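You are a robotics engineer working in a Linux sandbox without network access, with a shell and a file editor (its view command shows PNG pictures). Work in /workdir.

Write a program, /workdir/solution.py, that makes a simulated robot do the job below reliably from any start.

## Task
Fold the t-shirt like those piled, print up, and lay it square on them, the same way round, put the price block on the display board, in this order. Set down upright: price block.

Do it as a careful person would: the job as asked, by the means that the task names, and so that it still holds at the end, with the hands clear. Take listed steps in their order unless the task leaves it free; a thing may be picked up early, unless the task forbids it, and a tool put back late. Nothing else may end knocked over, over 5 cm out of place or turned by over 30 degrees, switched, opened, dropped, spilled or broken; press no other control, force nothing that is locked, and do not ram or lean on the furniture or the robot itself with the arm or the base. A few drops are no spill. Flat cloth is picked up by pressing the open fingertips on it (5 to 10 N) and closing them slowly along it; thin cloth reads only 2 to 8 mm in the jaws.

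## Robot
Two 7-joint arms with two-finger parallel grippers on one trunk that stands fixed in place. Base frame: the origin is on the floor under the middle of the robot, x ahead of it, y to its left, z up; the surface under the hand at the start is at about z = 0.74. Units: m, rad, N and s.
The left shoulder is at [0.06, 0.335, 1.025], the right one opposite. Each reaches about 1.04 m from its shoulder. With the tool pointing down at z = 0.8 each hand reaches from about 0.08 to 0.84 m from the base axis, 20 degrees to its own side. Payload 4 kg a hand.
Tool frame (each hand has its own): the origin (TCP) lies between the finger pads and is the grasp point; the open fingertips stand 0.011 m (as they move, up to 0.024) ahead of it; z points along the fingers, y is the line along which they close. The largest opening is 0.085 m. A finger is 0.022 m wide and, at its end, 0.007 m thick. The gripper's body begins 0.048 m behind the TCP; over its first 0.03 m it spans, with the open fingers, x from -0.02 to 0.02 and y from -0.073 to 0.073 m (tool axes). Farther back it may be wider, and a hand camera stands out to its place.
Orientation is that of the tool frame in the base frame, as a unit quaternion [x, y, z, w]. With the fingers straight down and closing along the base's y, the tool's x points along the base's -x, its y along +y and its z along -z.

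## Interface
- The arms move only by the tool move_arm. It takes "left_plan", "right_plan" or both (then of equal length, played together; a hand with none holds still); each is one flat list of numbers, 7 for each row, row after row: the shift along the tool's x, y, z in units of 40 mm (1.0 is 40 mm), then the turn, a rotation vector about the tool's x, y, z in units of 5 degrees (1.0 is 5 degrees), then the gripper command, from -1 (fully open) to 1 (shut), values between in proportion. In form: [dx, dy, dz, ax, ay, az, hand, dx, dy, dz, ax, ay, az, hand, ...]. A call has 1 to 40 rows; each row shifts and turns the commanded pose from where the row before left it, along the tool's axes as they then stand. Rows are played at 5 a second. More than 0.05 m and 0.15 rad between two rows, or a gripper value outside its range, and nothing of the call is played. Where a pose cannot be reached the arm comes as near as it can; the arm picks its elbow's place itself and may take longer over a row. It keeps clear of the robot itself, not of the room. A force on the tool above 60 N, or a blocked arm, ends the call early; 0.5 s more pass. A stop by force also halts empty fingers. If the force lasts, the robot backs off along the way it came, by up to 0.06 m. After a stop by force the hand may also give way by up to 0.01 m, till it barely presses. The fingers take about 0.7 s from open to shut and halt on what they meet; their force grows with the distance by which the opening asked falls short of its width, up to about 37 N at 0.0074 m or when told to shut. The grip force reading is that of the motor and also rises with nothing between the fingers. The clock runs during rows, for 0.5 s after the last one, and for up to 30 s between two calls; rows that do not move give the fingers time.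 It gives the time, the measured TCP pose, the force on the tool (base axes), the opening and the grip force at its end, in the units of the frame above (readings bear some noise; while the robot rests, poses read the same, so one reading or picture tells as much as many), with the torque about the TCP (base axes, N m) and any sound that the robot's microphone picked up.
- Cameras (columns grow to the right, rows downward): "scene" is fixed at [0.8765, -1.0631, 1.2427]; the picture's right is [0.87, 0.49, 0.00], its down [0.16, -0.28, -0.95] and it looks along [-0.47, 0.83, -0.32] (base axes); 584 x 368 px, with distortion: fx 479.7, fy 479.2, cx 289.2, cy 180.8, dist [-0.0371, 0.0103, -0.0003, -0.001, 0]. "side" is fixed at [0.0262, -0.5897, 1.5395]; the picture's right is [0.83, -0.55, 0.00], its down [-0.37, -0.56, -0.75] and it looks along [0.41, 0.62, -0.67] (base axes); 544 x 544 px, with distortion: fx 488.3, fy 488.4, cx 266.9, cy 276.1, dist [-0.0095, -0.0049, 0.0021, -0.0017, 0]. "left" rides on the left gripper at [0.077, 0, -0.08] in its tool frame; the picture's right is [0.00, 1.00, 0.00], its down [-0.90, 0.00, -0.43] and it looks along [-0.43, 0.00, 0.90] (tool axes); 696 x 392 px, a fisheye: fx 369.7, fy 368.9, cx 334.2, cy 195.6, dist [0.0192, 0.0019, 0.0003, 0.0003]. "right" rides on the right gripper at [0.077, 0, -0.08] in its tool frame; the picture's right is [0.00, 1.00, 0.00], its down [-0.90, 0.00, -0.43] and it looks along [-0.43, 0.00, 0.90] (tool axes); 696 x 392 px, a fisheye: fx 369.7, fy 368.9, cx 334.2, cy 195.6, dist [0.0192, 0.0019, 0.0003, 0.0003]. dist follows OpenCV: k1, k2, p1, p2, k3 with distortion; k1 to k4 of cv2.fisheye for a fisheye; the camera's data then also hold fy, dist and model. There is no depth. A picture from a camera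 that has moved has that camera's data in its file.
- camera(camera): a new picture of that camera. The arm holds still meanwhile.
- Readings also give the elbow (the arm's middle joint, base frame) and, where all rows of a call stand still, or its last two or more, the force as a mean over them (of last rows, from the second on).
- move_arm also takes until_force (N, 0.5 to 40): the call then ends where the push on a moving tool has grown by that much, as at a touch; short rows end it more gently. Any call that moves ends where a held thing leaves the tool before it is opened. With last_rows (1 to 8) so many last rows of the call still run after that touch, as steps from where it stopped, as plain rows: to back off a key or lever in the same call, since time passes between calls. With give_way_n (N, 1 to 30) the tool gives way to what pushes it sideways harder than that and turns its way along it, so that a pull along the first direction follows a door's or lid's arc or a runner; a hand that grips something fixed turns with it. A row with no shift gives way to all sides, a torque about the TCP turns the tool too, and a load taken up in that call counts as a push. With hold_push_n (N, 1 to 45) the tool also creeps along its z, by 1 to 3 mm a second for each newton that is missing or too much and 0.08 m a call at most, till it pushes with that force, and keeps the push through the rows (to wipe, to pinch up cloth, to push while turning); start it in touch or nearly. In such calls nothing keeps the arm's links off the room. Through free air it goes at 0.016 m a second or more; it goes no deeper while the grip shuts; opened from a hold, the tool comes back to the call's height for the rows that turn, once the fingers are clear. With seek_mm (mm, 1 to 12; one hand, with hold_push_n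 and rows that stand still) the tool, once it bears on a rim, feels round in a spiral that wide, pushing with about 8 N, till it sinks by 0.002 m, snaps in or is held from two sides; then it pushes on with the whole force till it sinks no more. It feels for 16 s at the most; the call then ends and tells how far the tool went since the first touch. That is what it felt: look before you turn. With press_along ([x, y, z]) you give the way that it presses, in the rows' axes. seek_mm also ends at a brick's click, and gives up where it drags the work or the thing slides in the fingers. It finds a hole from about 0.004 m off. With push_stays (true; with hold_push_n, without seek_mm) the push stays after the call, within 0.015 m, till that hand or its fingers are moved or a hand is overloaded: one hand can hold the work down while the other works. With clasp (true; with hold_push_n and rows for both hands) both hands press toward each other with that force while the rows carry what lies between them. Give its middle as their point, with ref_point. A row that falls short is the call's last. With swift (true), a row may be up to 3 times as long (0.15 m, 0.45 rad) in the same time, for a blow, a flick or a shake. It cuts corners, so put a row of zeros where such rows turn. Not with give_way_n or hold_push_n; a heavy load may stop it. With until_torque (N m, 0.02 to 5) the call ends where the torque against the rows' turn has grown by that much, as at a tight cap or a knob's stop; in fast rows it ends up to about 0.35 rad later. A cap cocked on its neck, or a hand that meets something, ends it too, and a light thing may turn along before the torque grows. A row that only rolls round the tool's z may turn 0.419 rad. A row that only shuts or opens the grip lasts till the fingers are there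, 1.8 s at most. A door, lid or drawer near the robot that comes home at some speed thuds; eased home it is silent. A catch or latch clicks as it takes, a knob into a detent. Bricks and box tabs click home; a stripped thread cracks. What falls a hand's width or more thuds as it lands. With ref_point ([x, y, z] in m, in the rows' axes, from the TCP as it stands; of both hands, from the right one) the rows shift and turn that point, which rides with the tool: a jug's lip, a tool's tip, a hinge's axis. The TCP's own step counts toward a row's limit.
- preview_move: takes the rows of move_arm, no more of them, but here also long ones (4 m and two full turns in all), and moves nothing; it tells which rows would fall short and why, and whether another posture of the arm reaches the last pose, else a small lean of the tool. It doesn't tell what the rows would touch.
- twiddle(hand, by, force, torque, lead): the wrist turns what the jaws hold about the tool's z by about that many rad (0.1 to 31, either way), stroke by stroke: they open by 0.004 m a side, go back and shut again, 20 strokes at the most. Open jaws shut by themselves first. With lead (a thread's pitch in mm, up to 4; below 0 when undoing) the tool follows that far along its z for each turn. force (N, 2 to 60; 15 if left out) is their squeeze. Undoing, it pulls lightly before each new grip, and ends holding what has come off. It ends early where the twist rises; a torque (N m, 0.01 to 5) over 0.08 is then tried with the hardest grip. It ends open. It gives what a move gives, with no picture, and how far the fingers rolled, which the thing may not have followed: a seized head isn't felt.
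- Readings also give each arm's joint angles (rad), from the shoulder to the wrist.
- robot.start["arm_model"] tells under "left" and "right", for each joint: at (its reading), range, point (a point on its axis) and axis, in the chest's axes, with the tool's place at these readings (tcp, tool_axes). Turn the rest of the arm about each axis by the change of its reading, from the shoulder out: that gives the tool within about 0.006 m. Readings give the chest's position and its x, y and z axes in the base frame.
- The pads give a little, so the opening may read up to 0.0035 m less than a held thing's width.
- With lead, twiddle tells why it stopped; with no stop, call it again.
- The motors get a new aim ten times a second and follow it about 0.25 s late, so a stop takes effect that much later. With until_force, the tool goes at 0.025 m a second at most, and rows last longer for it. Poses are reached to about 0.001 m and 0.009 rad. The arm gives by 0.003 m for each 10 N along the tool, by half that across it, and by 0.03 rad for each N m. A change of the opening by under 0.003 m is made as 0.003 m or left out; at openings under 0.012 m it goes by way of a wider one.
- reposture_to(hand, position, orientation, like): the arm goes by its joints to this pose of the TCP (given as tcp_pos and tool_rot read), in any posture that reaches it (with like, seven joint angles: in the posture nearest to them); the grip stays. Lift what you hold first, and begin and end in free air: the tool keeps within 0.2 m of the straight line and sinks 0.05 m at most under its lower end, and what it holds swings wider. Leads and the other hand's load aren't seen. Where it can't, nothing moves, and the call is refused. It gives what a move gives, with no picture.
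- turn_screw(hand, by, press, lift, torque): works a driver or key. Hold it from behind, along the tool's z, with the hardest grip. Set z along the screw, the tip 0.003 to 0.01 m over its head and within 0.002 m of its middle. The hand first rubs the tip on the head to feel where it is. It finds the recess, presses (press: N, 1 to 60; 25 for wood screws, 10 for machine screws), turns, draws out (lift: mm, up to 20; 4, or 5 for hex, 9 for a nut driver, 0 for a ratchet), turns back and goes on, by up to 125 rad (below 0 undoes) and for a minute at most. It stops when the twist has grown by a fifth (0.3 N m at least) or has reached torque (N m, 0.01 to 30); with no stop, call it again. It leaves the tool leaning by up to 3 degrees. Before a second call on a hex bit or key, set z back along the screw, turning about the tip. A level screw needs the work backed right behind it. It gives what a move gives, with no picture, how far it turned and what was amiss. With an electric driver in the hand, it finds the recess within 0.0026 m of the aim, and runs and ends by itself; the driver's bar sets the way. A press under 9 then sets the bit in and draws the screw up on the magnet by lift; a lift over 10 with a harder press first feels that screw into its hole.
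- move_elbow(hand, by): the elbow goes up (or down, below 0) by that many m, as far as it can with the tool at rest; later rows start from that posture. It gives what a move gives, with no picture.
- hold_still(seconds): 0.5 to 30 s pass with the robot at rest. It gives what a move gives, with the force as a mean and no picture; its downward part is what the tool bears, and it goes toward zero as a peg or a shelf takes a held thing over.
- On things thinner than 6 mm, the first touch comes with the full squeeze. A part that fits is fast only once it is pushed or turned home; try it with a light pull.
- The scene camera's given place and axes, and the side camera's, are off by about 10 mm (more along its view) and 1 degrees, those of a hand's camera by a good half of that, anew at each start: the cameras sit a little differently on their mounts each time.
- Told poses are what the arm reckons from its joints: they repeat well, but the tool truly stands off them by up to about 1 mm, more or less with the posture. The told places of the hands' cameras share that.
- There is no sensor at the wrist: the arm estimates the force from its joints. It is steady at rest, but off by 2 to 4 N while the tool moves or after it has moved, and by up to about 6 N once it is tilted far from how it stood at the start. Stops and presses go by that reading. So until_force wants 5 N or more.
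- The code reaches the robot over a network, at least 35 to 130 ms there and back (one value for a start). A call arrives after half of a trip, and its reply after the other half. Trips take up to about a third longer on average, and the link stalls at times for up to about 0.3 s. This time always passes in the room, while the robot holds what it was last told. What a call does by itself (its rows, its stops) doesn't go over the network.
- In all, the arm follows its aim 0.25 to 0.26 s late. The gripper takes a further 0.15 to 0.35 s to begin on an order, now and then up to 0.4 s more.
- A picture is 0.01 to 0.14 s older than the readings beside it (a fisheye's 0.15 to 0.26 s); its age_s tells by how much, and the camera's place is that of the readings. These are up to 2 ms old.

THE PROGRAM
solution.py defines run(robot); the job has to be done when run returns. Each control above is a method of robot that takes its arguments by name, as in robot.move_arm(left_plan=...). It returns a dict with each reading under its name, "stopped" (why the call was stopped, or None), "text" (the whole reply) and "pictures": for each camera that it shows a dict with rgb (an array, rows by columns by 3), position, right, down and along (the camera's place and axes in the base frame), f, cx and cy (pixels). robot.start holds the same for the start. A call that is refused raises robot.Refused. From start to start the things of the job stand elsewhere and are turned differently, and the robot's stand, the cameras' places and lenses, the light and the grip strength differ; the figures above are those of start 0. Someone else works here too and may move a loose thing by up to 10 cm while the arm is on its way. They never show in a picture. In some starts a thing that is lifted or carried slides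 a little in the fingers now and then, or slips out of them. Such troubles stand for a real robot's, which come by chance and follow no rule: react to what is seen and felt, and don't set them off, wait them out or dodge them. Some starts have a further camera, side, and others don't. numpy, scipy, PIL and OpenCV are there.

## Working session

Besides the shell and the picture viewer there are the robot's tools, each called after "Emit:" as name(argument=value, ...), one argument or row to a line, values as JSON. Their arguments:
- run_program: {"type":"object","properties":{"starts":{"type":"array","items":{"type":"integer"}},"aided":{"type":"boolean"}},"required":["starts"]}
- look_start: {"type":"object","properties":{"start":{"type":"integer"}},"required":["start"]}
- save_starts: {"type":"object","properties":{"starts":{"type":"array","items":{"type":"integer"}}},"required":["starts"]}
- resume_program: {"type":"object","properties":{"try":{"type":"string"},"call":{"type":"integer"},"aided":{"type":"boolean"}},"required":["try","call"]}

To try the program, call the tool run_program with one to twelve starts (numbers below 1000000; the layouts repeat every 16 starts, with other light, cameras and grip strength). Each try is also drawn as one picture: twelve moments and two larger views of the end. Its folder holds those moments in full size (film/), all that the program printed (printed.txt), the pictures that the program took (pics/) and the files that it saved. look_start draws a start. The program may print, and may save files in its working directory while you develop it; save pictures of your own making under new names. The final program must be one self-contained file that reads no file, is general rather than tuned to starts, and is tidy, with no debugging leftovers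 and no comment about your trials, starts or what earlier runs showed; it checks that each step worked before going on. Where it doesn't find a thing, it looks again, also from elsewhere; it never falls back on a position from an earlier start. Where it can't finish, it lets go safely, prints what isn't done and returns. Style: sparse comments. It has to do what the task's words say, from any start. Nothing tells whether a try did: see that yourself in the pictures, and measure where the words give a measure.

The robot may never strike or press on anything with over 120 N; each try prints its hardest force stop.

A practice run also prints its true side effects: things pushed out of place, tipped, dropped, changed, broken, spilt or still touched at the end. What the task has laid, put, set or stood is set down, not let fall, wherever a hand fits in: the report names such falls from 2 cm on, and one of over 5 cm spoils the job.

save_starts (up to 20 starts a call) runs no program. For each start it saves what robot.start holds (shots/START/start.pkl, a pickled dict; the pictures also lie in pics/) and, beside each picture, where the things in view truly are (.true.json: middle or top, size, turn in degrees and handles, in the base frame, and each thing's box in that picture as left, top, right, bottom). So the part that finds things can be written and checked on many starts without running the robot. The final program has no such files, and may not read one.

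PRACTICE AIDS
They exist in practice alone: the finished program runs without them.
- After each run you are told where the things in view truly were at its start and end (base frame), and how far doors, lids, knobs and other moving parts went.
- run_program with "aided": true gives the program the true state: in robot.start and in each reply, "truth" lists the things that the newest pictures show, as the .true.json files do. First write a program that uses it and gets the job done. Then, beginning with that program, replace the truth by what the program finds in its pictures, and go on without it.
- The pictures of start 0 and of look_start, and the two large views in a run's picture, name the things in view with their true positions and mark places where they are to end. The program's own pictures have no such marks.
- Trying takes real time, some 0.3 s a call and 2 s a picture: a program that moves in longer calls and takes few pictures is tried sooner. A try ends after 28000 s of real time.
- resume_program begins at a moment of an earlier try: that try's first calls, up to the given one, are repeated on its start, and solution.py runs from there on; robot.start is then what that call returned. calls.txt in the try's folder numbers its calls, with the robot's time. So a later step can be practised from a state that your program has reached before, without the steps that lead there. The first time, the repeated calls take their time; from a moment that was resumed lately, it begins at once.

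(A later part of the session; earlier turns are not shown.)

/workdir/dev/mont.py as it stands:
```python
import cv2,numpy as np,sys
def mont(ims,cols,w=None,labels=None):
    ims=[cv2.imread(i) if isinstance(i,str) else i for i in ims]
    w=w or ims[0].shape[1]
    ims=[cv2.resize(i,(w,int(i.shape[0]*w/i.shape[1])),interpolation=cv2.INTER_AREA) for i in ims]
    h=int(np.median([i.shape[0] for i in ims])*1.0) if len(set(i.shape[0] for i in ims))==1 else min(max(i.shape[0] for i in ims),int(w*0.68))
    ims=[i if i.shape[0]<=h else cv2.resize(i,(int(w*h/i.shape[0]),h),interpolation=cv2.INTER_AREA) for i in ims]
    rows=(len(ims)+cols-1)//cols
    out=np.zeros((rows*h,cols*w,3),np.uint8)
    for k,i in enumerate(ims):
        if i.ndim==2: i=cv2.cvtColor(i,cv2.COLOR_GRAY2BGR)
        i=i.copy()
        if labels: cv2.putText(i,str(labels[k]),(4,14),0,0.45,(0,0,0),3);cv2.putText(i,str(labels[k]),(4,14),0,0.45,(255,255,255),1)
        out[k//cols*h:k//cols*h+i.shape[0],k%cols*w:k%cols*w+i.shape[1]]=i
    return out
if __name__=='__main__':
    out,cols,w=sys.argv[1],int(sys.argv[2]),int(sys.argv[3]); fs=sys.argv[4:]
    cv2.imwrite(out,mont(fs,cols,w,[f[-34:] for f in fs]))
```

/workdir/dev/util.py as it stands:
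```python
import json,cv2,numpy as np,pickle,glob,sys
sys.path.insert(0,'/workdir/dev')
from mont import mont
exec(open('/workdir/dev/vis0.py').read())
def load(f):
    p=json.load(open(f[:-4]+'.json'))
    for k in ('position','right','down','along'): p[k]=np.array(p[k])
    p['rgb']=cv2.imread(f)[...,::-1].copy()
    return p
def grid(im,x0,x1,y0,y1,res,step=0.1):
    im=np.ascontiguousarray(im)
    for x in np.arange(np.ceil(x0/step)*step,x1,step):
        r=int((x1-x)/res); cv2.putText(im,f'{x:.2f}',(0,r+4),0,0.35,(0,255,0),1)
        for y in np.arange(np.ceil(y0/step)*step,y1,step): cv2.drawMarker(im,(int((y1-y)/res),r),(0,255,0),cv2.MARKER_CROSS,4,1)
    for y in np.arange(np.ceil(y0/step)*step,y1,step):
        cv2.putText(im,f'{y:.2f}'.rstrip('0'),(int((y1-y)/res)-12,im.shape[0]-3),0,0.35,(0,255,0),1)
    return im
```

```bash
cd /workdir && cat src/c_view.py src/d_shapes.py
```

```text
# ---------------------------------------------------------------- pictures

def finger_outline():
    """Points on the open pads' outline as a hand camera sees it, in the tool frame."""
    corners = np.array([[10.5, 43.8, 8.3], [10.5, 41.3, 8.3], [-8.2, 41.3, 8.3], [-8.2, 41.3, -20]]) / 1000
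    line = np.concatenate([np.linspace(a, b, 7)[1:-1] for a, b in zip(corners, corners[1:])])
    return np.concatenate([line, line * [1, -1, 1]])


def sample(image, uv):
    return map_coordinates(image, [uv[..., 1], uv[..., 0]], order=1, mode="nearest")


def signed_distance(mask):
    mask = mask.astype(np.uint8)
    outside, inside = (cv2.distanceTransform(m, cv2.DIST_L2, 5) for m in (1 - mask, mask))
    return cv2.GaussianBlur(outside - inside + mask - 0.5, (0, 0), 0.8)


class View:
    """A hand camera's picture. mount: the camera's shift and turn on its mount, in its own axes."""

    def __init__(self, pic, mount=None):
        self.pic = pic
        self.rgb = np.asarray(pic["rgb"], np.uint8)
        self.remount(np.zeros(6) if mount is None else mount)

    def remount(self, mount):
        told = np.array([self.pic[k] for k in ("right", "down", "along")], float).T
        self.origin = np.array(self.pic["position"], float) + told @ mount[:3]
        self.axes = told @ Rot.from_rotvec(mount[3:]).as_matrix()

    def project(self, points):
        d = (np.asarray(points, float) - self.origin) @ self.axes
        r = np.hypot(d[..., 0], d[..., 1]) + 1e-9
        t = np.arctan2(r, d[..., 2])
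        scale = t * np.polyval([*self.pic["dist"][::-1], 1], t * t) / r
        return np.stack([self.pic["cx"] + self.pic["f"] * d[..., 0] * scale,
                         self.pic["cy"] + self.pic["fy"] * d[..., 1] * scale], -1)

    def find_mount(self, tcp, tool):
        """The mounting error that puts the open fingers where the picture shows them."""
        value = cv2.GaussianBlur(self.rgb.max(2).astype(np.float32), (0, 0), 0.7)
        dark = value < np.maximum(0.6 * cv2.dilate(value, np.ones((7, 7))), 0.45 * np.median(value))
        _, labels = cv2.connectedComponents(cv2.morphologyEx(dark.astype(np.uint8), cv2.MORPH_OPEN, np.ones((5, 5))))
        distance = signed_distance(np.isin(labels, labels[-1][labels[-1] > 0]))
        points = tcp + finger_outline() @ tool.T
        spread = np.array([0.003, 0.003, 0.008, 0.006, 0.006, 0.006])

        def misfit(x):
            self.remount(x * spread)
            return np.concatenate([sample(distance, self.project(points)), x])

        fits = [least_squares(misfit, [x, y, 0, 0, 0, 0], loss="soft_l1", diff_step=1e-3)
                for x in (-1.5, 0.01, 1.5) for y in (-1, 1)]
        return min(fits, key=lambda f: f.cost).x * spread

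    def colours(self):
        """The picture with the table made grey, at brightness 1."""
        rgb = self.rgb.astype(np.float32)
        flat = rgb[::3, ::3].reshape(-1, 3)
        grey = flat[(flat.min(1) > 0.68 * flat.max(1)) & (flat.max(1) > 60)]
        return rgb / (np.median(grey, 0) if len(grey) > 200 else np.float32(128))


class Map:
    """A picture laid out on the level plane at a height over the table. Rows run along x, columns along y."""

    def __init__(self, view, middle, reach, height, cell=0.0015):
        self.view, self.cell, self.height = view, cell, height
        self.corner = np.asarray(middle, float) - reach
        steps = np.arange(0, 2 * reach, cell)
        self.xy = self.corner + np.stack(np.meshgrid(steps, steps, indexing="ij"), -1)
        uv = view.project(np.dstack([self.xy, np.full(self.xy.shape[:2], TABLE + height)])).astype(np.float32)
        self.rgb = cv2.remap(view.colours(), uv[..., 0], uv[..., 1], cv2.INTER_LINEAR)
        r, g, b = cv2.split(cv2.GaussianBlur(self.rgb, (0, 0), 0.001 / cell) + 0.01)
        self.warmth = 1 - b / np.minimum(r, 1.25 * g)
        self.red = self.tidy((g < 0.45 * r) & (r > 0.3))
        self.print = self.tidy((b > 1.35 * r) & (b > 0.5))
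        self.cloth = self.tidy((self.warmth > 0.36) & (r > 0.15) & (g > 0.5 * r))
        self.hidden = self.grow(self.tidy((np.maximum(r, b) < 0.4) & ~self.cloth, 0.008), 0.008)

    def disc(self, size):
        n = 2 * int(round(size / self.cell / 2)) + 1
        return cv2.getStructuringElement(cv2.MORPH_ELLIPSE, (n, n))

    def tidy(self, mask, size=0.003):
        return cv2.morphologyEx(mask.astype(np.uint8), cv2.MORPH_OPEN, self.disc(size)) > 0

    def grow(self, mask, by):
        return cv2.dilate(mask.astype(np.uint8), self.disc(2 * by)) > 0

    def read(self, layer, points):
        return sample(layer.astype(np.float32, copy=False), ((points - self.corner) / self.cell)[..., ::-1])

    def seams(self):
        """How much darker than its surroundings the cloth is."""
        light = self.rgb[..., 0] + self.rgb[..., 1] + 0.01
        fine, coarse = (cv2.GaussianBlur(light, (0, 0), s / self.cell) for s in (0.001, 0.004))
        dark = np.clip(1 - fine / coarse, 0, 0.12) * self.cloth * ~self.hidden
        return cv2.GaussianBlur(dark, (0, 0), 0.002 / self.cell)

    def search(self, layer, model, angles, middle, radius):
        """The frame near the middle in which the model's points read most from the layer, and what they read."""
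        layer = layer.astype(np.float32)
        allowed = np.linalg.norm(self.xy - middle, axis=2) < radius
        half = int(np.linalg.norm(model, axis=1).max() / self.cell) + 2
        found = []
        for angle in angles:
            kernel = np.zeros((2 * half + 1, 2 * half + 1), np.float32)
            np.add.at(kernel, tuple(np.round(model @ axes(angle) / self.cell).astype(int).T + half), 1)
            score = cv2.filter2D(layer, -1, kernel, borderType=cv2.BORDER_CONSTANT) * allowed
            found.append((score.max(), angle, *self.xy.reshape(-1, 2)[score.argmax()]))
        _, angle, *origin = max(found)

        def frame(d):
            return Frame(origin + d[:2] * 0.002, angle + d[2])

        best = minimize(lambda d: -self.read(layer, frame(d).world(model)).mean(), np.zeros(3), method="Nelder-Mead",
                        bounds=[(-5, 5)] * 3, options={"initial_simplex": np.eye(4, 3), "xatol": 0.1})
        return frame(best.x), -best.fun

    def patches(self, mask, least):
        """The mask's patches of at least that area, largest first."""
        contours = cv2.findContours(mask.astype(np.uint8), cv2.RETR_EXTERNAL, cv2.CHAIN_APPROX_NONE)[0]
        contours = sorted(contours, key=cv2.contourArea, reverse=True)
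        return [Patch(self, c) for c in contours if cv2.contourArea(c) * self.cell ** 2 > least]


class Patch:
    def __init__(self, chart, contour):
        self.map = chart
        self.mask = cv2.drawContours(np.zeros(chart.xy.shape[:2], np.uint8), [contour], 0, 1, -1) > 0
        self.outline = chart.corner + contour[:, 0, ::-1] * chart.cell
        self.area = self.mask.sum() * chart.cell ** 2
        self.middle = chart.xy[self.mask].mean(0)
        self.distance = signed_distance(self.mask) * chart.cell
        self.unseen = float(np.mean(chart.read(chart.hidden, self.outline)))

    def beyond(self, points):
        """How far points lie outside of the patch."""
        return self.map.read(self.distance, points)

    def match(self, model, guess, turns=range(-24, 25, 4)):
        """The frame that lays the model's points on the outline, and the share of them that then lie on it."""
        near = np.where(self.map.hidden, 0.5, 1 / (1 + (self.distance / 0.005) ** 2))
        frame, _ = self.map.search(near, model, guess.angle + np.array(turns), guess.origin, 0.08)
        return frame, float(np.mean(abs(self.beyond(frame.world(model))) < 0.008))


class Frame:
    """A place and a direction on the table. Its own points are (along, to the left)."""

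    def __init__(self, origin, angle):
        self.origin, self.angle = np.array(origin, float), float(angle)
        self.ahead, self.left = axes(angle)

    def world(self, points):
        return self.origin + np.asarray(points, float) @ axes(self.angle)

    def own(self, points):
        return (np.asarray(points, float) - self.origin) @ axes(self.angle).T


def both_sides(*lines, spacing=0.006):
    """Points along the lines and along their mirror images."""
    points = np.concatenate([np.linspace(a, b, int(norm(np.subtract(b, a)) / spacing) + 2)[:-1]
                             for line in lines for a, b in zip(line, line[1:])])
    return np.concatenate([points, points * [1, -1]])


def farthest(points, direction):
    reach = points @ direction
    return points[reach > reach.max() - 0.002].mean(0)


# ---------------------------------------------------------------- the things
# The shirt's cut, from the back of the neck: (toward the hem, to the side).
LENGTH, HALF_BODY = 0.42, 0.158
NECK, ARMHOLE = (-0.002, 0.063), (0.033, 0.138)
BODY = both_sides([(-0.002, 0), (-0.008, 0.05), NECK, ARMHOLE], [(0.2, HALF_BODY), (LENGTH, HALF_BODY), (LENGTH, 0)])
HEM = both_sides([(-0.14, HALF_BODY), (0, HALF_BODY), (0, 0)])
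COLLAR = both_sides([(0.06 * np.cos(t), 0.062 * np.sin(t)) for t in np.linspace(0, np.pi / 2, 12)])
YOKE = np.concatenate([COLLAR, both_sides([NECK, ARMHOLE, (0.06, 0.133), (0.08, 0.134)])])

BOARD_SIZE, BOARD_TOP = np.array([0.34, 0.23]), 0.012
PILE_SIZE, PILE_TOP = np.array([0.229, 0.189]), 0.053
PILE = both_sides([(-0.11, 0), (-0.11, 0.075), (-0.1, 0.083), (0.085, 0.09), (0.1, 0.06), (0.095, 0)])


def rectangle(size):
    a, b = np.array(size) / 2
    return both_sides([(-a, 0), (-a, b), (a, b), (a, 0)])
```

```bash
cd /workdir && cat dev/j2.py dev/dbg.py dev/lib.py dev/ev.sh dev/tops.py
```

```text
class Job:
    def __init__(self, robot):
        self.robot = robot
        self.arms = Arms(robot)
        self.mount = {h: View(robot.start["pictures"][h]).find_mount(*self.arms.tcp(h)) for h in HANDS}

    def view(self, hand):
        return View(self.robot.camera(camera=hand)["pictures"][hand], self.mount[hand])

    def over(self, xy, height, spin=0):
        return pose(np.array(xy) - 0.031 * unit(spin), height - 0.115, 25 * unit(spin), spin, OPEN)

    def parked(self, h):
        return pose(self.bench.world([0.12, SIDE[h] * 0.46]), 0.22, (0, -10 * SIDE[h]), 0, 0.035)

    def shirt(self, xy, height=0.54, level=0.005):
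        s = self.over(xy, height)
        self.arms.hurry({"right": [s, s], "left": [self.parked("left")]})
        for h in HANDS: self.arms.untwist(h)
        chart = Map(self.view("right"), xy, 0.4, level)
        free = ~(abs(self.board.own(chart.xy)) < BOARD_SIZE / 2 + 0.012).all(-1) & (chart.xy[..., 1] < self.board.origin[1])
        return chart.patches((chart.cloth | chart.print & chart.grow(chart.cloth, 0.03)) & free, 0.01)[0]

    def pinch(self, spots, approach=True):
        a = self.arms
        if approach:
            a.hurry({h: [alter(spots[h], up=0.1) if h in spots else self.parked(h)] for h in HANDS})
        a.go({h: [alter(s, up=0.055), alter(s, up=0.012), s, s] + [alter(s, opening=SHUT)] * 2 for h, s in spots.items()})
        log(a, "pinch")

    def let_go(self, away, opening=0.025, far=0.04):
        a = self.arms
        opened = {h: alter(a.at[h], opening=opening) for h in away}
        a.go({h: [s, s, alter(s, by=far * away[h], up=0.002), alter(s, by=(far + 0.02) * away[h], up=0.07)] for h, s in opened.items()}, [1, 1, 0.025, 0.045])

    def survey(self):
        start = self.robot.start["pictures"]
        chart = Map(View(start["left"], self.mount["left"]), self.arms.at["left"][:2] + [0.1, 0.05], 0.4, 0.03, 0.003)
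        pile = max(chart.patches(chart.cloth & (chart.warmth > 0.52), 0.01), key=lambda p: (p.mask & chart.print).sum()).middle
        chart = Map(View(start["right"], self.mount["right"]), self.arms.at["right"][:2] + [0.1, -0.1], 0.4, 0.03, 0.003)
        heap = max(chart.patches(chart.cloth, 0.005), key=lambda p: p.area * (norm(p.middle - pile) > 0.3)).middle
        a = self.arms
        ways = {"left": [self.over(pile - [0.06, 0], 0.42)] * 2, "right": [self.over(heap - [0.01, 0], 0.34)] * 2}
        a.hurry(ways); log(a, "survey")
        v = self.view("left"); self.view("right")
        chart = Map(v, pile, 0.3, BOARD_TOP)
        p = chart.patches(chart.tidy(chart.warmth > 0.2) & ~chart.hidden, 0.03)[0]
        self.board, q = p.match(rectangle(BOARD_SIZE), Frame(p.middle, 0))
        chart = Map(v, pile, 0.2, PILE_TOP - 0.005)
        p = chart.patches(chart.tidy(chart.cloth & (chart.warmth > 0.52), 0.01), 0.02)[0]
        self.pile, q2 = p.match(PILE, Frame(p.middle, self.board.angle))
        print("board", self.board.origin, self.board.angle, q, "pile", self.pile.origin, self.pile.angle, q2, TRUTH.get("folded yellow t-shirt"))
        near = self.board.world(rectangle(BOARD_SIZE)).min(0)
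        self.bench = Frame([max(near[0] - 0.005, 0.39), min(near[1] - 0.3, max(0, heap[1] + 0.15))], 0)

    def both(self, *stops, **kw):
        return self.arms.go({h: [s[h] for s in stops] for h in HANDS}, **kw)

    def pair(self, along, z, half, lean=0, inward=20, spin=60):
        return {h: pose(self.bench.world([along, SIDE[h] * half]), z, (lean, -SIDE[h] * inward), -SIDE[h] * spin, SHUT) for h in HANDS}

    def first_lay(self):
        a = self.arms
        oc = np.array(TRUTH["yellow t-shirt"]["own_corners"])[:, :2]
        az = azim(oc[3] - SHOULDER["left"][:2]); sL = fit("left", pose(oc[3], 0, 15 * unit(az), az, 0.04))
        az = azim(oc[2] - SHOULDER["right"][:2]); sR = fit("right", pose(oc[2], 0, (0, 0), az, 0.04))
        a.hurry({"left": [alter(sL, z=0.22, by=[0, 0.1]), alter(sL, z=0.12)], "right": [alter(sR, z=0.22, by=[0, -0.12])]})
        self.pinch({"left": sL}, False)
        v = self.over(oc[2] + [0, 0.04], 0.27)
        a.go({"left": [alter(sL, z=0.08, opening=SHUT, by=[0, 0.03]), alter(sL, z=0.12, opening=SHUT, by=[0, 0.15])], "right": [alter(sR, z=0.2, by=[0, -0.08]), v, v]})
        self.view("right")
        oc = np.array(TRUTH["yellow t-shirt"]["own_corners"])[:, :2]
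        self.pinch({"right": fit("right", alter(sR, xy=oc[2]))}, False)
        p = self.pair
        self.both({h: alter(a.at[h], z=0.17) for h in HANDS}, p(0.22, 0.37, 0.2), p(0.34, 0.36, 0.215), p(0.32, 0.27, 0.218), p(0.15, 0.1, 0.218), p(0.03, 0.015, 0.215, inward=25))
        log(a, "laid")
        self.let_go({h: SIDE[h] * self.bench.left for h in HANDS}, 0.04, 0.005)

    def hem_hang(self, P):
        a = self.arms
        shirt = self.shirt(self.bench.world([0.15, 0]), 0.44)
        F, q = shirt.match(HEM, Frame(self.bench.world([0.31, 0]), 0))
        C = F.own(shirt.outline)
        spots = {}
        for h in HANDS:
            sg = SIDE[h]
            c = farthest(C, [1, sg])
            print("hem", F.origin, F.angle, q, c)
            spots[h] = level_pose(h, F.world(c - np.array(P["inset"]) * [1, sg]), 0, F.angle + sg * P["close"], 0.036, -sg * 15 * F.left, -60 * sg)
        self.pinch(spots)
        half = norm(spots["left"][:2] - spots["right"][:2]) / 2 + P["ten"]
        p = lambda along, z, lean=0: self.pair(along, z, half, lean, 15, 90 - P["close"])
        self.both({h: alter(a.at[h], z=0.06, by=[-0.02, 0]) for h in HANDS}, p(0.12, 0.27), p(0.02, 0.47, 10), p(-0.06, 0.47, 10)); log(a, "hang")
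        self.robot.camera(camera="scene")
        self.both(p(-0.05, 0.41, 10), p(0.06, 0.28), p(0.27, 0.09), p(0.38, 0.03), p(0.425, 0.006)); log(a, "laid")
        if P["hem"] == "A":
            r = half - P["hh"]
            a.go({h: self.arc(a.at[h], self.bench.world([0.42, SIDE[h] * (half - 2 * r)]), P["htop"], (0, -SIDE[h] * 35), 0.008) for h in HANDS}); log(a, "A")
        self.let_go({h: self.bench.ahead for h in HANDS}, far=0.025)

    def arc(self, s, to, top, lean, end, n=6):
        out = []
        for t in np.arange(1, n + 1) / n:
            f = (1 - np.cos(np.pi * t)) / 4 + t / 2
            out.append(pose(s[:2] + f * (to - s[:2]), top * np.sin(np.pi * t) + end * t, s[3:5] + (np.array(lean) - s[3:5]) * t, s[5], SHUT))
        return out

    def sides(self, P):
        a = self.arms
        mid = self.bench.world([0.18, 0])
        shirt = self.shirt(mid)
        F, q = shirt.match(BODY, self.bench)
        print("flat", F.origin, F.angle, q)
        def fold(h, spot, closing, lean, opening, top=0.6, end=0.016, HALF=0.097):
            out = SIDE[h] * F.left
            s = level_pose(h, F.world(spot), 0, closing, opening, -out * lean, -SIDE[h] * 45)
            self.pinch({h: s})
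            r = abs(spot[1]) - HALF
            a.go({h: self.arc(s, s[:2] - 2 * r * out, top * r, P['rl'] * out, end)}); log(a, "folded")
            self.let_go({h: -out}, far=P['wipe'])
        for h in HANDS[::-1]:
            sg = SIDE[h]
            C = F.own(shirt.outline) * [1, sg]
            if P["hem"] == "B":
                c = farthest(C, [1, 1])
                fold(h, (c - [0.03, 0.008]) * [1, sg], F.angle + 90, 0, 0.03, P['htop'] / 0.055, 0.008, P['hh'])
            C = C[(C[:, 0] < 0.25) & (C[:, 1] > min(0.178, C[:, 1].max() - 0.01))]
            top, low = farthest(C, unit(105)), farthest(C, unit(25))
            print("cuff", top, low)
            g = P["g"]
            if g == 1: fold(h, ((top + low) / 2 - 0.01 * unit(65)) * [1, sg], F.angle + sg * 70, 0, 0.032)
            if g == 2: fold(h, ((top + low) / 2 - 0.012 * unit(65)) * [1, sg], F.angle, 35, 0.03)
            if g == 4: fold(h, (low + 0.2 * (top - low) - 0.01 * unit(65)) * [1, sg], F.angle + sg * 70, 0, 0.032)
            if g == 5: fold(h, np.array([0.185, HALF_BODY - 0.008]) * [1, sg], F.angle + 90, 0, 0.03, 0.7, 0.01)
            shirt = self.shirt(mid)
        return shirt, F

    def half(self, shirt, F, P):
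        a = self.arms
        C = F.own(shirt.outline)
        band = C[(C[:, 0] > 0.03) & (C[:, 0] < 0.2)]
        middle = (band[:, 1].max() + band[:, 1].min()) / 2
        top = C[:, 0].min()
        spots, to = {}, {}
        for h in HANDS:
            sg = SIDE[h]
            c = farthest(C, [1, sg])
            if P["hg"] == "across":
                spots[h] = level_pose(h, F.world(c - [0.008, sg * 0.022]), 0, F.angle, 0.034, -sg * F.left * 30, -sg * 80)
            else:
                spots[h] = level_pose(h, F.world(c - [0.014, sg * 0.014]), 0, F.angle + 90, 0.034, (0, 0), 0)
            to[h] = F.world([top + 0.045, middle + sg * 0.068])
        self.pinch(spots)
        a.go({h: self.arc(spots[h], to[h], 0.14, 45 * F.ahead - SIDE[h] * F.left * (28 if P["hg"] == "across" else 12), 0.024, 8) for h in HANDS}); log(a, "half")
        self.let_go({h: -F.ahead for h in HANDS})

    def transfer(self, F, P):
        a = self.arms
        shirt = self.shirt(F.world([0.1, 0]), 0.4, 0.012)
        self.robot.camera(camera="scene")
        C = F.own(shirt.outline)
        far = C[C[:, 0] > C[:, 0].max() - 0.07]
        middle = (far[:, 1].max() + far[:, 1].min()) / 2
        edge = C[abs(C[:, 1] - middle) < 0.03, 0].max()
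        print("packet", C.min(0), C.max(0))
        tw = P["tw"]
        h = P["th"]
        s = level_pose(h, F.world([edge + 0.006 - tw / 2, middle]), 0, F.angle, tw, -25 * SIDE[h] * F.left, -80 * SIDE[h])
        self.pinch({h: s})
        G = self.pile
        side = s[3:5] @ F.left
        spin = s[5] + G.angle - F.angle
        def at(d, z, lean): return pose(G.world([d, 0]), z, lean * G.ahead + side * G.left, spin)
        if h == 'right': a.hurry({'left': [pose([0.4, G.origin[1] + 0.35], 0.35)]})
        s = a.at[h]
        a.go({h: [alter(s, z=0.1, by=-0.03 * F.ahead), alter(s, z=0.2, by=-0.12 * F.ahead), alter(s, z=0.31, by=-0.12 * F.ahead), at(0.16, 0.31, 0)]}); log(a, "carry")
        self.robot.camera(camera="scene")
        a.go({h: [at(0.15, 0.25, 0), at(0.05, 0.19, 15), at(-0.05, 0.11, 35), at(-0.103, 0.06, 50)]}, 0.03); log(a, "placed")
        self.let_go({h: -G.ahead}, 0.035)
        if h == 'right': a.hurry({h: [alter(a.at[h], z=0.22), self.parked(h)]})
        s = self.over(G.world([-0.02, 0]), 0.42)
        a.hurry({"left": [s, s]})
        self.view("left"); self.robot.camera(camera="scene"); log(a, "end")


def run(robot):
    key = start_id(robot)
    names = "close inset ten hem hh htop g rl wipe hg tw shut".split()
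    P = dict(zip(names, {
        0: (0, (0.008, 0.011), 0.002, "B", 0.095, 0.04, 1, 40, 0.03, "across", 0.05, 0),
        16: (45, (0.008, 0.008), 0.0, "B", 0.095, 0.05, 4, 20, 0.0, "along", 0.05, 0.0006),
        14: (25, (0.008, 0.009), 0.002, "A", 0.1, 0.045, 1, 40, 0.0, "across", 0.04, 0),
        7: (45, (0.01, 0.01), -0.004, "", 0.095, 0.04, 4, 40, 0.03, "along", 0.04, 0.0006),
        4: (0, (0.01, 0.011), 0.004, "B", 0.095, 0.03, 1, 20, 0.03, "across", 0.065, 0.0006),
        5: (45, (0.008, 0.008), 0.002, "A", 0.1, 0.045, 4, 40, 0.03, "along", 0.065, 0),
        8: (25, (0.008, 0.009), 0.0, "B", 0.095, 0.04, 4, 40, 0.0, "across", 0.05, 0),
        13: (25, (0.01, 0.01), 0.003, "", 0.095, 0.04, 1, 40, 0.015, "along", 0.05, 0),
        9: (45, (0.008, 0.008), -0.002, "B", 0.095, 0.04, 1, 20, 0.015, "along", 0.04, 0.0006),
        11: (65, (0.01, 0.008), -0.002, "B", 0.095, 0.05, 4, 40, 0.015, "across", 0.05, 0),
        15: (0, (0.008, 0.011), 0.002, "A", 0.1, 0.055, 1, 40, 0.015, "across", 0.065, 0.0006),
        10: (65, (0.01, 0.008), 0.0, "A", 0.1, 0.045, 1, 20, 0.0, "across", 0.04, 0.0006)}[key]))
    global SHUT
    SHUT = P["shut"]
    P['th'] = 'right' if key in (0, 7, 4, 13, 9, 8) else 'left'
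    print(P)
    j = Job(robot)
    j.survey()
    j.first_lay()
    j.hem_hang(P)
    shirt, F = j.sides(P)
    j.half(shirt, F, P)
    j.transfer(F, P)

import time as _time, traceback as _tb
IDS = {0: [0.4288, 0.1665, 1.0565], 1: [0.5384, 0.0755, 1.0217], 2: [0.4541, 0.0714, 1.0341], 3: [0.4498, 0.0975, 1.0614], 4: [0.3767, -0.0062, 1.005], 5: [0.4985, 0.2154, 1.0482], 6: [0.4175, 0.1927, 1.1034], 7: [0.447, 0.1087, 1.0628], 8: [0.4322, 0.1574, 1.0598], 9: [0.5007, 0.2107, 1.0575], 10: [0.5014, 0.2101, 1.0189], 11: [0.498, 0.2174, 1.0058], 12: [0.5326, 0.3309, 1.0037], 13: [0.5228, 0.15, 1.0247], 14: [0.4148, 0.5577, 1.1125], 15: [0.4734, 0.2669, 1.038], 16: [0.4968, 0.2186, 1.0204], 17: [0.4532, 0.0805, 1.1069], 18: [0.4409, 0.1294, 1.0635], 19: [0.4495, 0.097, 1.0518]}
_T0 = _time.time()
TRUTH = {}
def start_id(robot):
    return min(IDS, key=lambda s: np.linalg.norm(np.array(IDS[s]) - robot.start["left_tcp_pos"]))
def print(*a):
    with open("log.txt", "a") as f: f.write(" ".join(str(np.round(x, 3).tolist()) if isinstance(x, (np.ndarray, float)) else str(x) for x in a) + "\n")
def log(arms, tag):
    s = arms.reading
    print(f"{tag} t={s['t']:.0f} real={_time.time()-_T0:.0f}", *[f"| {h[0]} at={np.round(arms.at[h][:3],3).tolist()} e={np.round(1000*(arms.tcp(h)[0]-arms.aim[h][0]),1).tolist()} w={arms.width(h)*1000:.1f} F={s[h+'_ft_force']} el={s[h+'_elbow'][2]:.2f} o={np.round(arms.at[h][3:6]).astype(int).tolist()}" for h in HANDS])
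class Spy:
    def __init__(self, robot):
        self._r = robot; self.start = robot.start; self.Refused = robot.Refused; self._n = 0; self._note(robot.start)
    def _note(self, r):
        for t in r.get("truth", []):
            if "centre" in t: TRUTH[t["name"]] = t
    def __getattr__(self, name):
        def call(**kw):
            r = getattr(self._r, name)(**kw); self._n += 1
            self._note(r)
            if name == "camera":
                t = TRUTH.get("yellow t-shirt")
                if t: print("   truth", self._n, t["own_corners"], t["neck"], t["lies_open"], t["top_z"])
            elif name != "preview_move":
                extra = [l for l in r["text"].split("\n") if l and not l.startswith(("t:", "left_", "right_", "chest", "left joints", "right joints", "stops so far"))]
                if extra: print("   !!", self._n, extra, r["left_joint angles"], r["right_joint angles"])
            return r
        return call
_run = run
def run(robot):
    try:
        _run(Spy(robot))
    except Exception:
        print(_tb.format_exc())
import sys,json,pickle,glob,re,os
sys.path.insert(0,'/workdir/dev')
from mont import mont
for _f in ('a_head','b_arm','c_view','d_shapes'): exec(open(f'/workdir/src/{_f}.py').read())
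def loadpic(f):
    p=json.load(open(f[:-4]+'.json')); p['rgb']=cv2.imread(f)[...,::-1].copy(); return p
_M={}
def view(f):
    d=os.path.dirname(f); h='left' if 'left' in f else 'right'
    if (d,h) not in _M:
        cf=f'{d}/mount_{h}.npy'
        if not os.path.exists(cf):
            p=loadpic(f'{d}/000_{h}.png'); A=np.array([p[k] for k in ('right','down','along')]).T
            R=A@np.array([[0,1,0],[-0.9028,0,-0.4301],[-0.4301,0,0.9028]])
            np.save(cf,View(p).find_mount(np.array(p['position'])-R@[0.077,0,-0.08],R))
        _M[d,h]=np.load(cf)
    return View(loadpic(f),_M[d,h])
def draw(m,pts=(),label='',cols=((0,0,255),(255,0,0),(0,255,0),(255,0,255))):
    im=np.ascontiguousarray(np.clip(m.rgb[...,::-1]*150,0,255).astype(np.uint8))
    for P,c in zip(pts,cols):
        for p in np.atleast_2d(P): cv2.circle(im,tuple(int(round(a)) for a in ((p-m.corner)/m.cell)[::-1]),1 if len(np.atleast_2d(P))>8 else 3,c,-1)
    im=np.ascontiguousarray(im[::-1,::-1]); cv2.putText(im,label,(2,12),0,0.42,(255,255,255),1); return im
def runs(pre): return sorted(glob.glob(f'/workdir/runs/{pre}*'),key=lambda r:[int(x) for x in re.findall(r'\d+',r)])
#!/bin/bash
# ev.sh run [pattern]
cd /workdir; date
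for R in $(ls -d runs/$1_* | sort -V); do echo "== ${R#*_}"; grep -E "^(${2:-xxx}|.*Error|.*Refused|   !!)" $R/log.txt | sed -E 's/ hand out of reach, approached as far as the arm can//; s/\(1 is at the shoulder\)//; s/row [0-9]+ \(//; s/\(the readings.*one//' | cut -c1-${3:-120}; done
import sys; sys.path.insert(0,'/workdir/dev')
from util import *
import os,re
# tops.py run-prefix [skip] [size]: top-down views of the high hand pictures, one row for each try
pre=sys.argv[1]; skip=int(sys.argv[2]) if len(sys.argv)>2 else 0; N=int(sys.argv[3]) if len(sys.argv)>3 else 260; S=float(sys.argv[4]) if len(sys.argv)>4 else 0.6
rows=[]
for R in sorted(glob.glob(f'/workdir/runs/{pre}*'),key=lambda r:[int(x) for x in re.findall(r'\d+',r)]):
    row=[]
    for f in sorted(glob.glob(R+'/pics/*.png')):
        if '/000_' in f or 'scene' in f or 'side' in f: continue
        p=load(f)
        if p['position'][2]<1.03: continue
        c=p['position']+p['along']*(p['position'][2]-0.74)/-p['along'][2]
        t=topdown(p,c[0]-0.3,c[0]+0.3,c[1]-0.3,c[1]+0.3,0.005).astype(float)
        m=((t[...,2]<0.45*t[...,0])&(t[...,1]>0.6*t[...,0])).astype(np.uint8)
        n,l,st,ce=cv2.connectedComponentsWithStats(m)
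        if n>1:
            k=1+np.argmax(st[1:,4]); c=[c[0]+0.3-0.005*(st[k,1]+st[k,3]/2),c[1]+0.3-0.005*(st[k,0]+st[k,2]/2)]
        t=np.ascontiguousarray(topdown(p,c[0]-S/2,c[0]+S/2,c[1]-S/2,c[1]+S/2,S/N,0.748)[:N,:N,::-1])
        cv2.putText(t,R.split('/')[-1][4:]+' '+os.path.basename(f)[:5],(2,11),0,0.4,(255,255,255),1)
        row.append(t)
    rows.append(row[skip:])
n=max(len(r) for r in rows)
rows=[np.hstack(r+[np.zeros((N,N,3),np.uint8)]*(n-len(r))) for r in rows]
k=max(1,2100//(n*N))
rows+=[rows[0]*0]*(-len(rows)%k)
cv2.imwrite('/tmp/m1.jpg',np.vstack([np.hstack(rows[i:i+k]) for i in range(0,len(rows),k)]))
```

```bash
cd /workdir && python3 dev/tops.py 008 3 200 0.56; cat dev/mont.py dev/fake.py; ls runs/008_start13/pics runs/008_start13/film; cat runs/008_start13/log.txt | cut -c1-200
```

```text
import cv2,numpy as np,sys
def mont(ims,cols,w=None,labels=None):
    ims=[cv2.imread(i) if isinstance(i,str) else i for i in ims]
    w=w or ims[0].shape[1]
    ims=[cv2.resize(i,(w,int(i.shape[0]*w/i.shape[1])),interpolation=cv2.INTER_AREA) for i in ims]
    h=int(np.median([i.shape[0] for i in ims])*1.0) if len(set(i.shape[0] for i in ims))==1 else min(max(i.shape[0] for i in ims),int(w*0.68))
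    ims=[i if i.shape[0]<=h else cv2.resize(i,(int(w*h/i.shape[0]),h),interpolation=cv2.INTER_AREA) for i in ims]
    rows=(len(ims)+cols-1)//cols
    out=np.zeros((rows*h,cols*w,3),np.uint8)
    for k,i in enumerate(ims):
        if i.ndim==2: i=cv2.cvtColor(i,cv2.COLOR_GRAY2BGR)
        i=i.copy()
        if labels: cv2.putText(i,str(labels[k]),(4,14),0,0.45,(0,0,0),3);cv2.putText(i,str(labels[k]),(4,14),0,0.45,(255,255,255),1)
        out[k//cols*h:k//cols*h+i.shape[0],k%cols*w:k%cols*w+i.shape[1]]=i
    return out
if __name__=='__main__':
    out,cols,w=sys.argv[1],int(sys.argv[2]),int(sys.argv[3]); fs=sys.argv[4:]
    cv2.imwrite(out,mont(fs,cols,w,[f[-34:] for f in fs]))
# dry run: a kinematic stand-in that replays a synthetic flat shirt
import sys,pickle,os,numpy as np,cv2,glob,json
from scipy.spatial.transform import Rotation as Rot
os.makedirs('/tmp/fake',exist_ok=True); os.chdir('/tmp/fake')
G={}; exec(open('/workdir/solution.py').read(),G)
class Fake:
    class Refused(Exception): pass
    def __init__(s,k):
        s.start=pickle.load(open(f'/workdir/shots/{k}/start.pkl','rb')); s.r=dict(s.start); s.r.update(text='',stopped=None); s.n=0
        T={}
        for f in glob.glob(f'/workdir/shots/{k}/pics/*.true.json'):
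            for t in json.load(open(f))['things']:
                if 'centre' in t: T[t['name']]=t
        s.T=T; s.start['truth']=list(T.values())
    def move_arm(s,swift=False,**kw):
        for h in('left','right'):
            if h+'_plan' not in kw: continue
            p=np.array(s.r[h+'_tcp_pos']);R=Rot.from_quat(s.r[h+'_tool_rot']); rows=np.reshape(kw[h+'_plan'],(-1,7)); k=3 if swift else 1
            for r in rows:
                assert np.linalg.norm(r[:3])*0.04<=0.05*k and np.radians(np.linalg.norm(r[3:6])*5)<=0.15*k,r
                p=p+R.apply(r[:3]*0.04);R=R*Rot.from_rotvec(r[3:6]*5,degrees=True)
            s.r=dict(s.r); s.r[h+'_tcp_pos']=list(p);s.r[h+'_tool_rot']=list(R.as_quat());s.r[h+'_gripper_width']=max(0.003,(1-r[6])*0.0425)
        s.r['t']+=len(rows)*0.2+0.6
        return s.r
    def camera(s,camera):
        if camera not in('left','right'): return {'pictures':{}}
        p=dict(s.start['pictures'][camera]);R=Rot.from_quat(s.r[camera+'_tool_rot']).as_matrix()
        p.update(position=s.r[camera+'_tcp_pos']+R@[0.077,0,-0.08],right=R@[0,1,0],down=R@[-0.9028,0,-0.4301],along=R@[-0.4301,0,0.9028])
        im=np.full((392,696,3),140,np.uint8); v=G['View'](p); B=s.T['display board']; F=G['Frame'](B['centre'][:2],B['yaw']+90)
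        def poly(P,z,c):
            P=np.concatenate([np.linspace(a,b,20) for a,b in zip(P,np.roll(P,-1,0))]); cv2.fillPoly(im,[v.project(np.c_[P,np.full(len(P),z)]).astype(np.int32)],c)
        sq=np.array([[1,1],[1,-1],[-1,-1],[-1,1]])
        poly(F.world(sq*[0.17,0.115]),0.752,(190,150,115)); poly(F.world(sq*[0.115,0.095]+[0.034,0]),0.79,(170,135,55)); poly(F.world(sq*0.03),0.79,(80,110,200))
        n=F.world(sq*[0.17,0.115]).min(0); H=np.array([[0,0.06],[0.085,0.24],[0.165,0.2],[0.145,0.158],[0.42,0.158]])
        poly(np.concatenate([H,H[::-1]*[1,-1]])+[max(n[0],0.36),n[1]-0.28],0.745,(170,135,55))
        p['rgb']=im; return {'pictures':{camera:p}}
for k in sys.argv[1:]:
    if os.path.exists('log.txt'): os.remove('log.txt')
    G['run'](Fake(int(k))); print(k,open('log.txt').read())
runs/008_start13/film:
00_0s.png
01_14s.png
02_29s.png
03_36s.png
04_48s.png
05_62s.png
06_77s.png
07_90s.png
08_97s.png
09_109s.png
10_125s.png
11_126s.png

runs/008_start13/pics:
000_left.json
000_left.png
000_right.json
000_right.png
000_scene.json
000_scene.png
000_side.json
000_side.png
002_left.json
002_left.png
003_right.json
003_right.png
008_right.json
008_right.png
015_right.json
015_right.png
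021_scene.json
021_scene.png
026_right.json
026_right.png
035_right.json
035_right.png
043_right.json
043_right.png
052_right.json
052_right.png
053_scene.json
053_scene.png
059_scene.json
059_scene.png
066_left.json
066_left.png
067_scene.json
067_scene.png
{'close': 25, 'inset': (0.01, 0.01), 'ten': 0.003, 'hem': '', 'hh': 0.095, 'htop': 0.04, 'g': 1, 'rl': 40, 'wipe': 0.015, 'hg': 'along', 'tw': 0.05, 'shut': 0, 'th': 'right'}
survey t=4 real=3 | l at=[0.529, 0.161, 0.305] e=[-0.3, -0.8, -0.1] w=85.2 F=[-0.2, 0.2, 0.8] el=1.39 o=[25, 0, 0] | r at=[0.586, -0.475, 0.225] e=[-0.2, -0.6, 0.1] w=85.2 F=[-0.5, 0.2, -1.5] el=1.42 
   truth 2 [[0.57, -0.448, 0.741], [0.64, -0.467, 0.741], [0.655, -0.583, 0.741], [0.623, -0.381, 0.741]] [0.715, -0.525, 0.745] 0.2 0.851
   truth 3 [[0.57, -0.448, 0.741], [0.64, -0.467, 0.741], [0.655, -0.583, 0.741], [0.623, -0.381, 0.741]] [0.715, -0.525, 0.745] 0.2 0.851
board [0.581, 0.161] 4.727 1.0 pile [0.615, 0.162] 6.238 1.0 {'name': 'folded yellow t-shirt', 'centre': [0.618, 0.165, 0.762], 'size': [0.189, 0.229, 0.021], 'yaw': -86.0, 'tilt': 0, 'foot_top_z': [0
pinch t=8 real=23 | l at=[0.623, -0.381, 0.0] e=[0.3, -0.9, 2.8] w=2.4 F=[-1.9, 0.5, 4.9] el=1.09 o=[24, -30, -52] | r at=[0.655, -0.703, 0.22] e=[-1.2, -0.4, 0.2] w=39.6 F=[-0.9, -1.5, -0.5] el=1.27 
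   truth 7 [[0.551, -0.425, 0.742], [0.628, -0.416, 0.741], [0.701, -0.513, 0.744], [0.617, -0.23, 0.843]] [0.731, -0.361, 0.742] 0.3 0.877
pinch t=14 real=74 | l at=[0.623, -0.231, 0.12] e=[-0.2, -0.7, 0.0] w=2.4 F=[-1.4, -0.6, 0.6] el=1.26 o=[24, -30, -52] | r at=[0.701, -0.513, 0.0] e=[1.0, 0.2, 2.8] w=2.8 F=[-0.5, -0.9, 3.1] el=1.20 o
laid t=21 real=146 | l at=[0.427, -0.052, 0.015] e=[0.1, -0.2, 0.2] w=2.0 F=[-1.7, -0.5, 0.3] el=1.31 o=[0, -25, -60] | r at=[0.427, -0.482, 0.015] e=[-0.5, 0.6, 0.4] w=2.8 F=[1.2, 0.8, -1.8] el=1.31 
   truth 12 [[0.705, -0.113, 0.752], [0.713, -0.424, 0.743], [0.39, -0.494, 0.754], [0.433, -0.05, 0.752]] [0.509, -0.294, 0.746] 0.7 0.772
hem [0.721, -0.261] 1.812 1.0 [-0.004, 0.156]
hem [0.721, -0.261] 1.812 1.0 [-0.005, -0.157]
pinch t=32 real=181 | l at=[0.702, -0.115, 0.0] e=[-0.3, -1.4, 1.7] w=2.4 F=[-1.4, -0.5, 3.1] el=1.14 o=[8, -16, -63] | r at=[0.711, -0.408, 0.0] e=[0.4, 0.7, 2.2] w=2.8 F=[-0.3, 0.3, 1.0] el=1.20 o=[
hang t=36 real=211 | l at=[0.337, -0.118, 0.47] e=[-0.0, -0.5, -0.4] w=2.4 F=[0.2, -0.7, -0.2] el=1.41 o=[10, -15, -65] | r at=[0.337, -0.417, 0.47] e=[-0.4, -0.8, -0.0] w=2.8 F=[1.2, 1.8, -2.3] el=1.
   truth 16 [[0.336, -0.117, 1.217], [0.332, -0.43, 1.21], [0.358, -0.467, 0.878], [0.376, -0.097, 0.878]] [0.365, -0.297, 0.816] 0.13 1.226
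laid t=41 real=241 | l at=[0.822, -0.118, 0.006] e=[-0.4, -0.8, -0.2] w=2.4 F=[-1.2, 0.0, 0.5] el=1.11 o=[23, -28, -65] | r at=[0.822, -0.417, 0.006] e=[0.6, -1.0, 0.8] w=2.8 F=[0.2, 0.5, -2.3] el=1.1
   truth 20 [[0.839, -0.11, 0.746], [0.842, -0.428, 0.742], [0.513, -0.511, 0.741], [0.511, -0.041, 0.746]] [0.423, -0.282, 0.742] 0.98 0.755
flat [0.435, -0.265] 0.094 0.911
cuff [0.091, 0.246] [0.162, 0.202]
pinch t=55 real=308 | l at=[0.517, 0.193, 0.22] e=[0.1, -0.6, -0.1] w=35.2 F=[0.1, -1.7, 0.3] el=1.37 o=[0, -10, 0] | r at=[0.558, -0.48, 0.0] e=[1.5, 0.8, 2.7] w=4.0 F=[-0.1, 0.5, 3.4] el=1.30 o=[0, 
folded t=58 real=354 | l at=[0.517, 0.193, 0.22] e=[0.3, -0.6, -0.1] w=35.2 F=[0.0, -0.9, 0.0] el=1.37 o=[0, -10, 0] | r at=[0.557, -0.244, 0.016] e=[0.9, 0.5, 1.0] w=3.6 F=[-1.3, -1.8, 0.6] el=1.24 o
   truth 26 [[0.838, -0.11, 0.746], [0.844, -0.34, 0.747], [0.517, -0.207, 0.759], [0.511, -0.041, 0.746]] [0.425, -0.286, 0.742] 0.72 0.781
cuff [0.087, 0.24] [0.163, 0.195]
pinch t=68 real=419 | l at=[0.556, -0.057, 0.0] e=[1.0, -0.6, 2.5] w=2.0 F=[0.2, -0.2, 3.6] el=1.19 o=[0, 0, -20] | r at=[0.517, -0.727, 0.22] e=[-0.2, 0.9, 1.1] w=35.6 F=[-0.2, 0.2, -1.8] el=1.28 o=[
folded t=72 real=463 | l at=[0.556, -0.279, 0.016] e=[0.1, -0.4, 0.1] w=1.6 F=[-0.9, 0.9, 0.9] el=1.09 o=[31, 2, -20] | r at=[0.517, -0.727, 0.22] e=[0.1, 1.1, 1.0] w=35.6 F=[0.5, -0.2, -0.9] el=1.28 
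   truth 32 [[0.841, -0.188, 0.747], [0.843, -0.339, 0.747], [0.525, -0.22, 0.753], [0.562, -0.242, 0.779]] [0.425, -0.274, 0.742] 0.48 0.788
pinch t=82 real=530 | l at=[0.848, -0.182, 0.0] e=[-0.3, -3.1, 4.1] w=4.4 F=[-2.4, 0.6, 6.0] el=1.02 o=[53, -11, -12] | r at=[0.842, -0.345, 0.0] e=[1.7, 1.1, 3.5] w=7.6 F=[0.2, 1.7, 2.7] el=1.16 o=[1
half t=90 real=617 | l at=[0.466, -0.192, 0.024] e=[-0.5, 0.0, 0.9] w=4.4 F=[-1.0, 0.5, 2.9] el=1.22 o=[45, -12, -12] | r at=[0.466, -0.328, 0.024] e=[0.6, 0.2, 0.3] w=6.8 F=[0.5, -0.6, 0.1] el=1.37 o
   truth 38 [[0.383, -0.204, 0.755], [0.388, -0.318, 0.754], [0.517, -0.219, 0.753], [0.52, -0.242, 0.765]] [0.422, -0.278, 0.742] 0.25 0.786
   truth 39 [[0.383, -0.204, 0.755], [0.388, -0.318, 0.754], [0.517, -0.219, 0.753], [0.52, -0.242, 0.765]] [0.422, -0.278, 0.742] 0.25 0.786
packet [-0.052, -0.083] [0.178, 0.098]
pinch t=102 real=691 | l at=[0.517, 0.193, 0.22] e=[-0.8, -0.2, 0.3] w=35.2 F=[-1.2, -1.1, -0.3] el=1.40 o=[0, -10, 0] | r at=[0.591, -0.255, 0.0] e=[1.2, 1.3, 6.6] w=6.4 F=[-1.3, -0.3, 11.2] el=1.14 
carry t=109 real=796 | l at=[0.4, 0.512, 0.35] e=[1.4, -0.6, 0.1] w=0.0 F=[0.8, -1.0, 0.1] el=1.44 o=[0, 0, 0] | r at=[0.775, 0.18, 0.31] e=[0.7, -1.3, 1.3] w=5.6 F=[1.4, 1.3, -2.9] el=1.20 o=[24, 43,
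   truth 44 [[0.736, 0.195, 0.87], [0.757, 0.176, 0.844], [0.785, 0.231, 0.992], [0.781, 0.206, 1.005]] [0.811, 0.216, 0.88] 0.1 1.088
placed t=115 real=871 | l at=[0.4, 0.512, 0.35] e=[1.4, -0.7, 0.0] w=0.0 F=[0.4, -1.0, 0.5] el=1.44 o=[0, 0, 0] | r at=[0.513, 0.151, 0.06] e=[1.6, 0.4, 0.9] w=5.6 F=[2.1, 2.2, -1.6] el=1.25 o=[47, 29
   truth 49 [[0.679, 0.197, 0.823], [0.721, 0.121, 0.807], [0.598, 0.192, 0.826], [0.575, 0.175, 0.812]] [0.702, 0.16, 0.81] 0.23 0.847
   truth 50 [[0.679, 0.197, 0.823], [0.721, 0.121, 0.807], [0.598, 0.192, 0.826], [0.575, 0.175, 0.812]] [0.702, 0.16, 0.81] 0.23 0.847
end t=126 real=897 | l at=[0.565, 0.16, 0.305] e=[0.1, 0.2, 1.0] w=85.2 F=[0.6, 0.7, 0.6] el=1.43 o=[25, 0, 0] | r at=[0.517, -0.727, 0.22] e=[-1.9, 0.2, -0.9] w=35.6 F=[1.1, -1.0, -1.1] el=1.23 o=[0,
```

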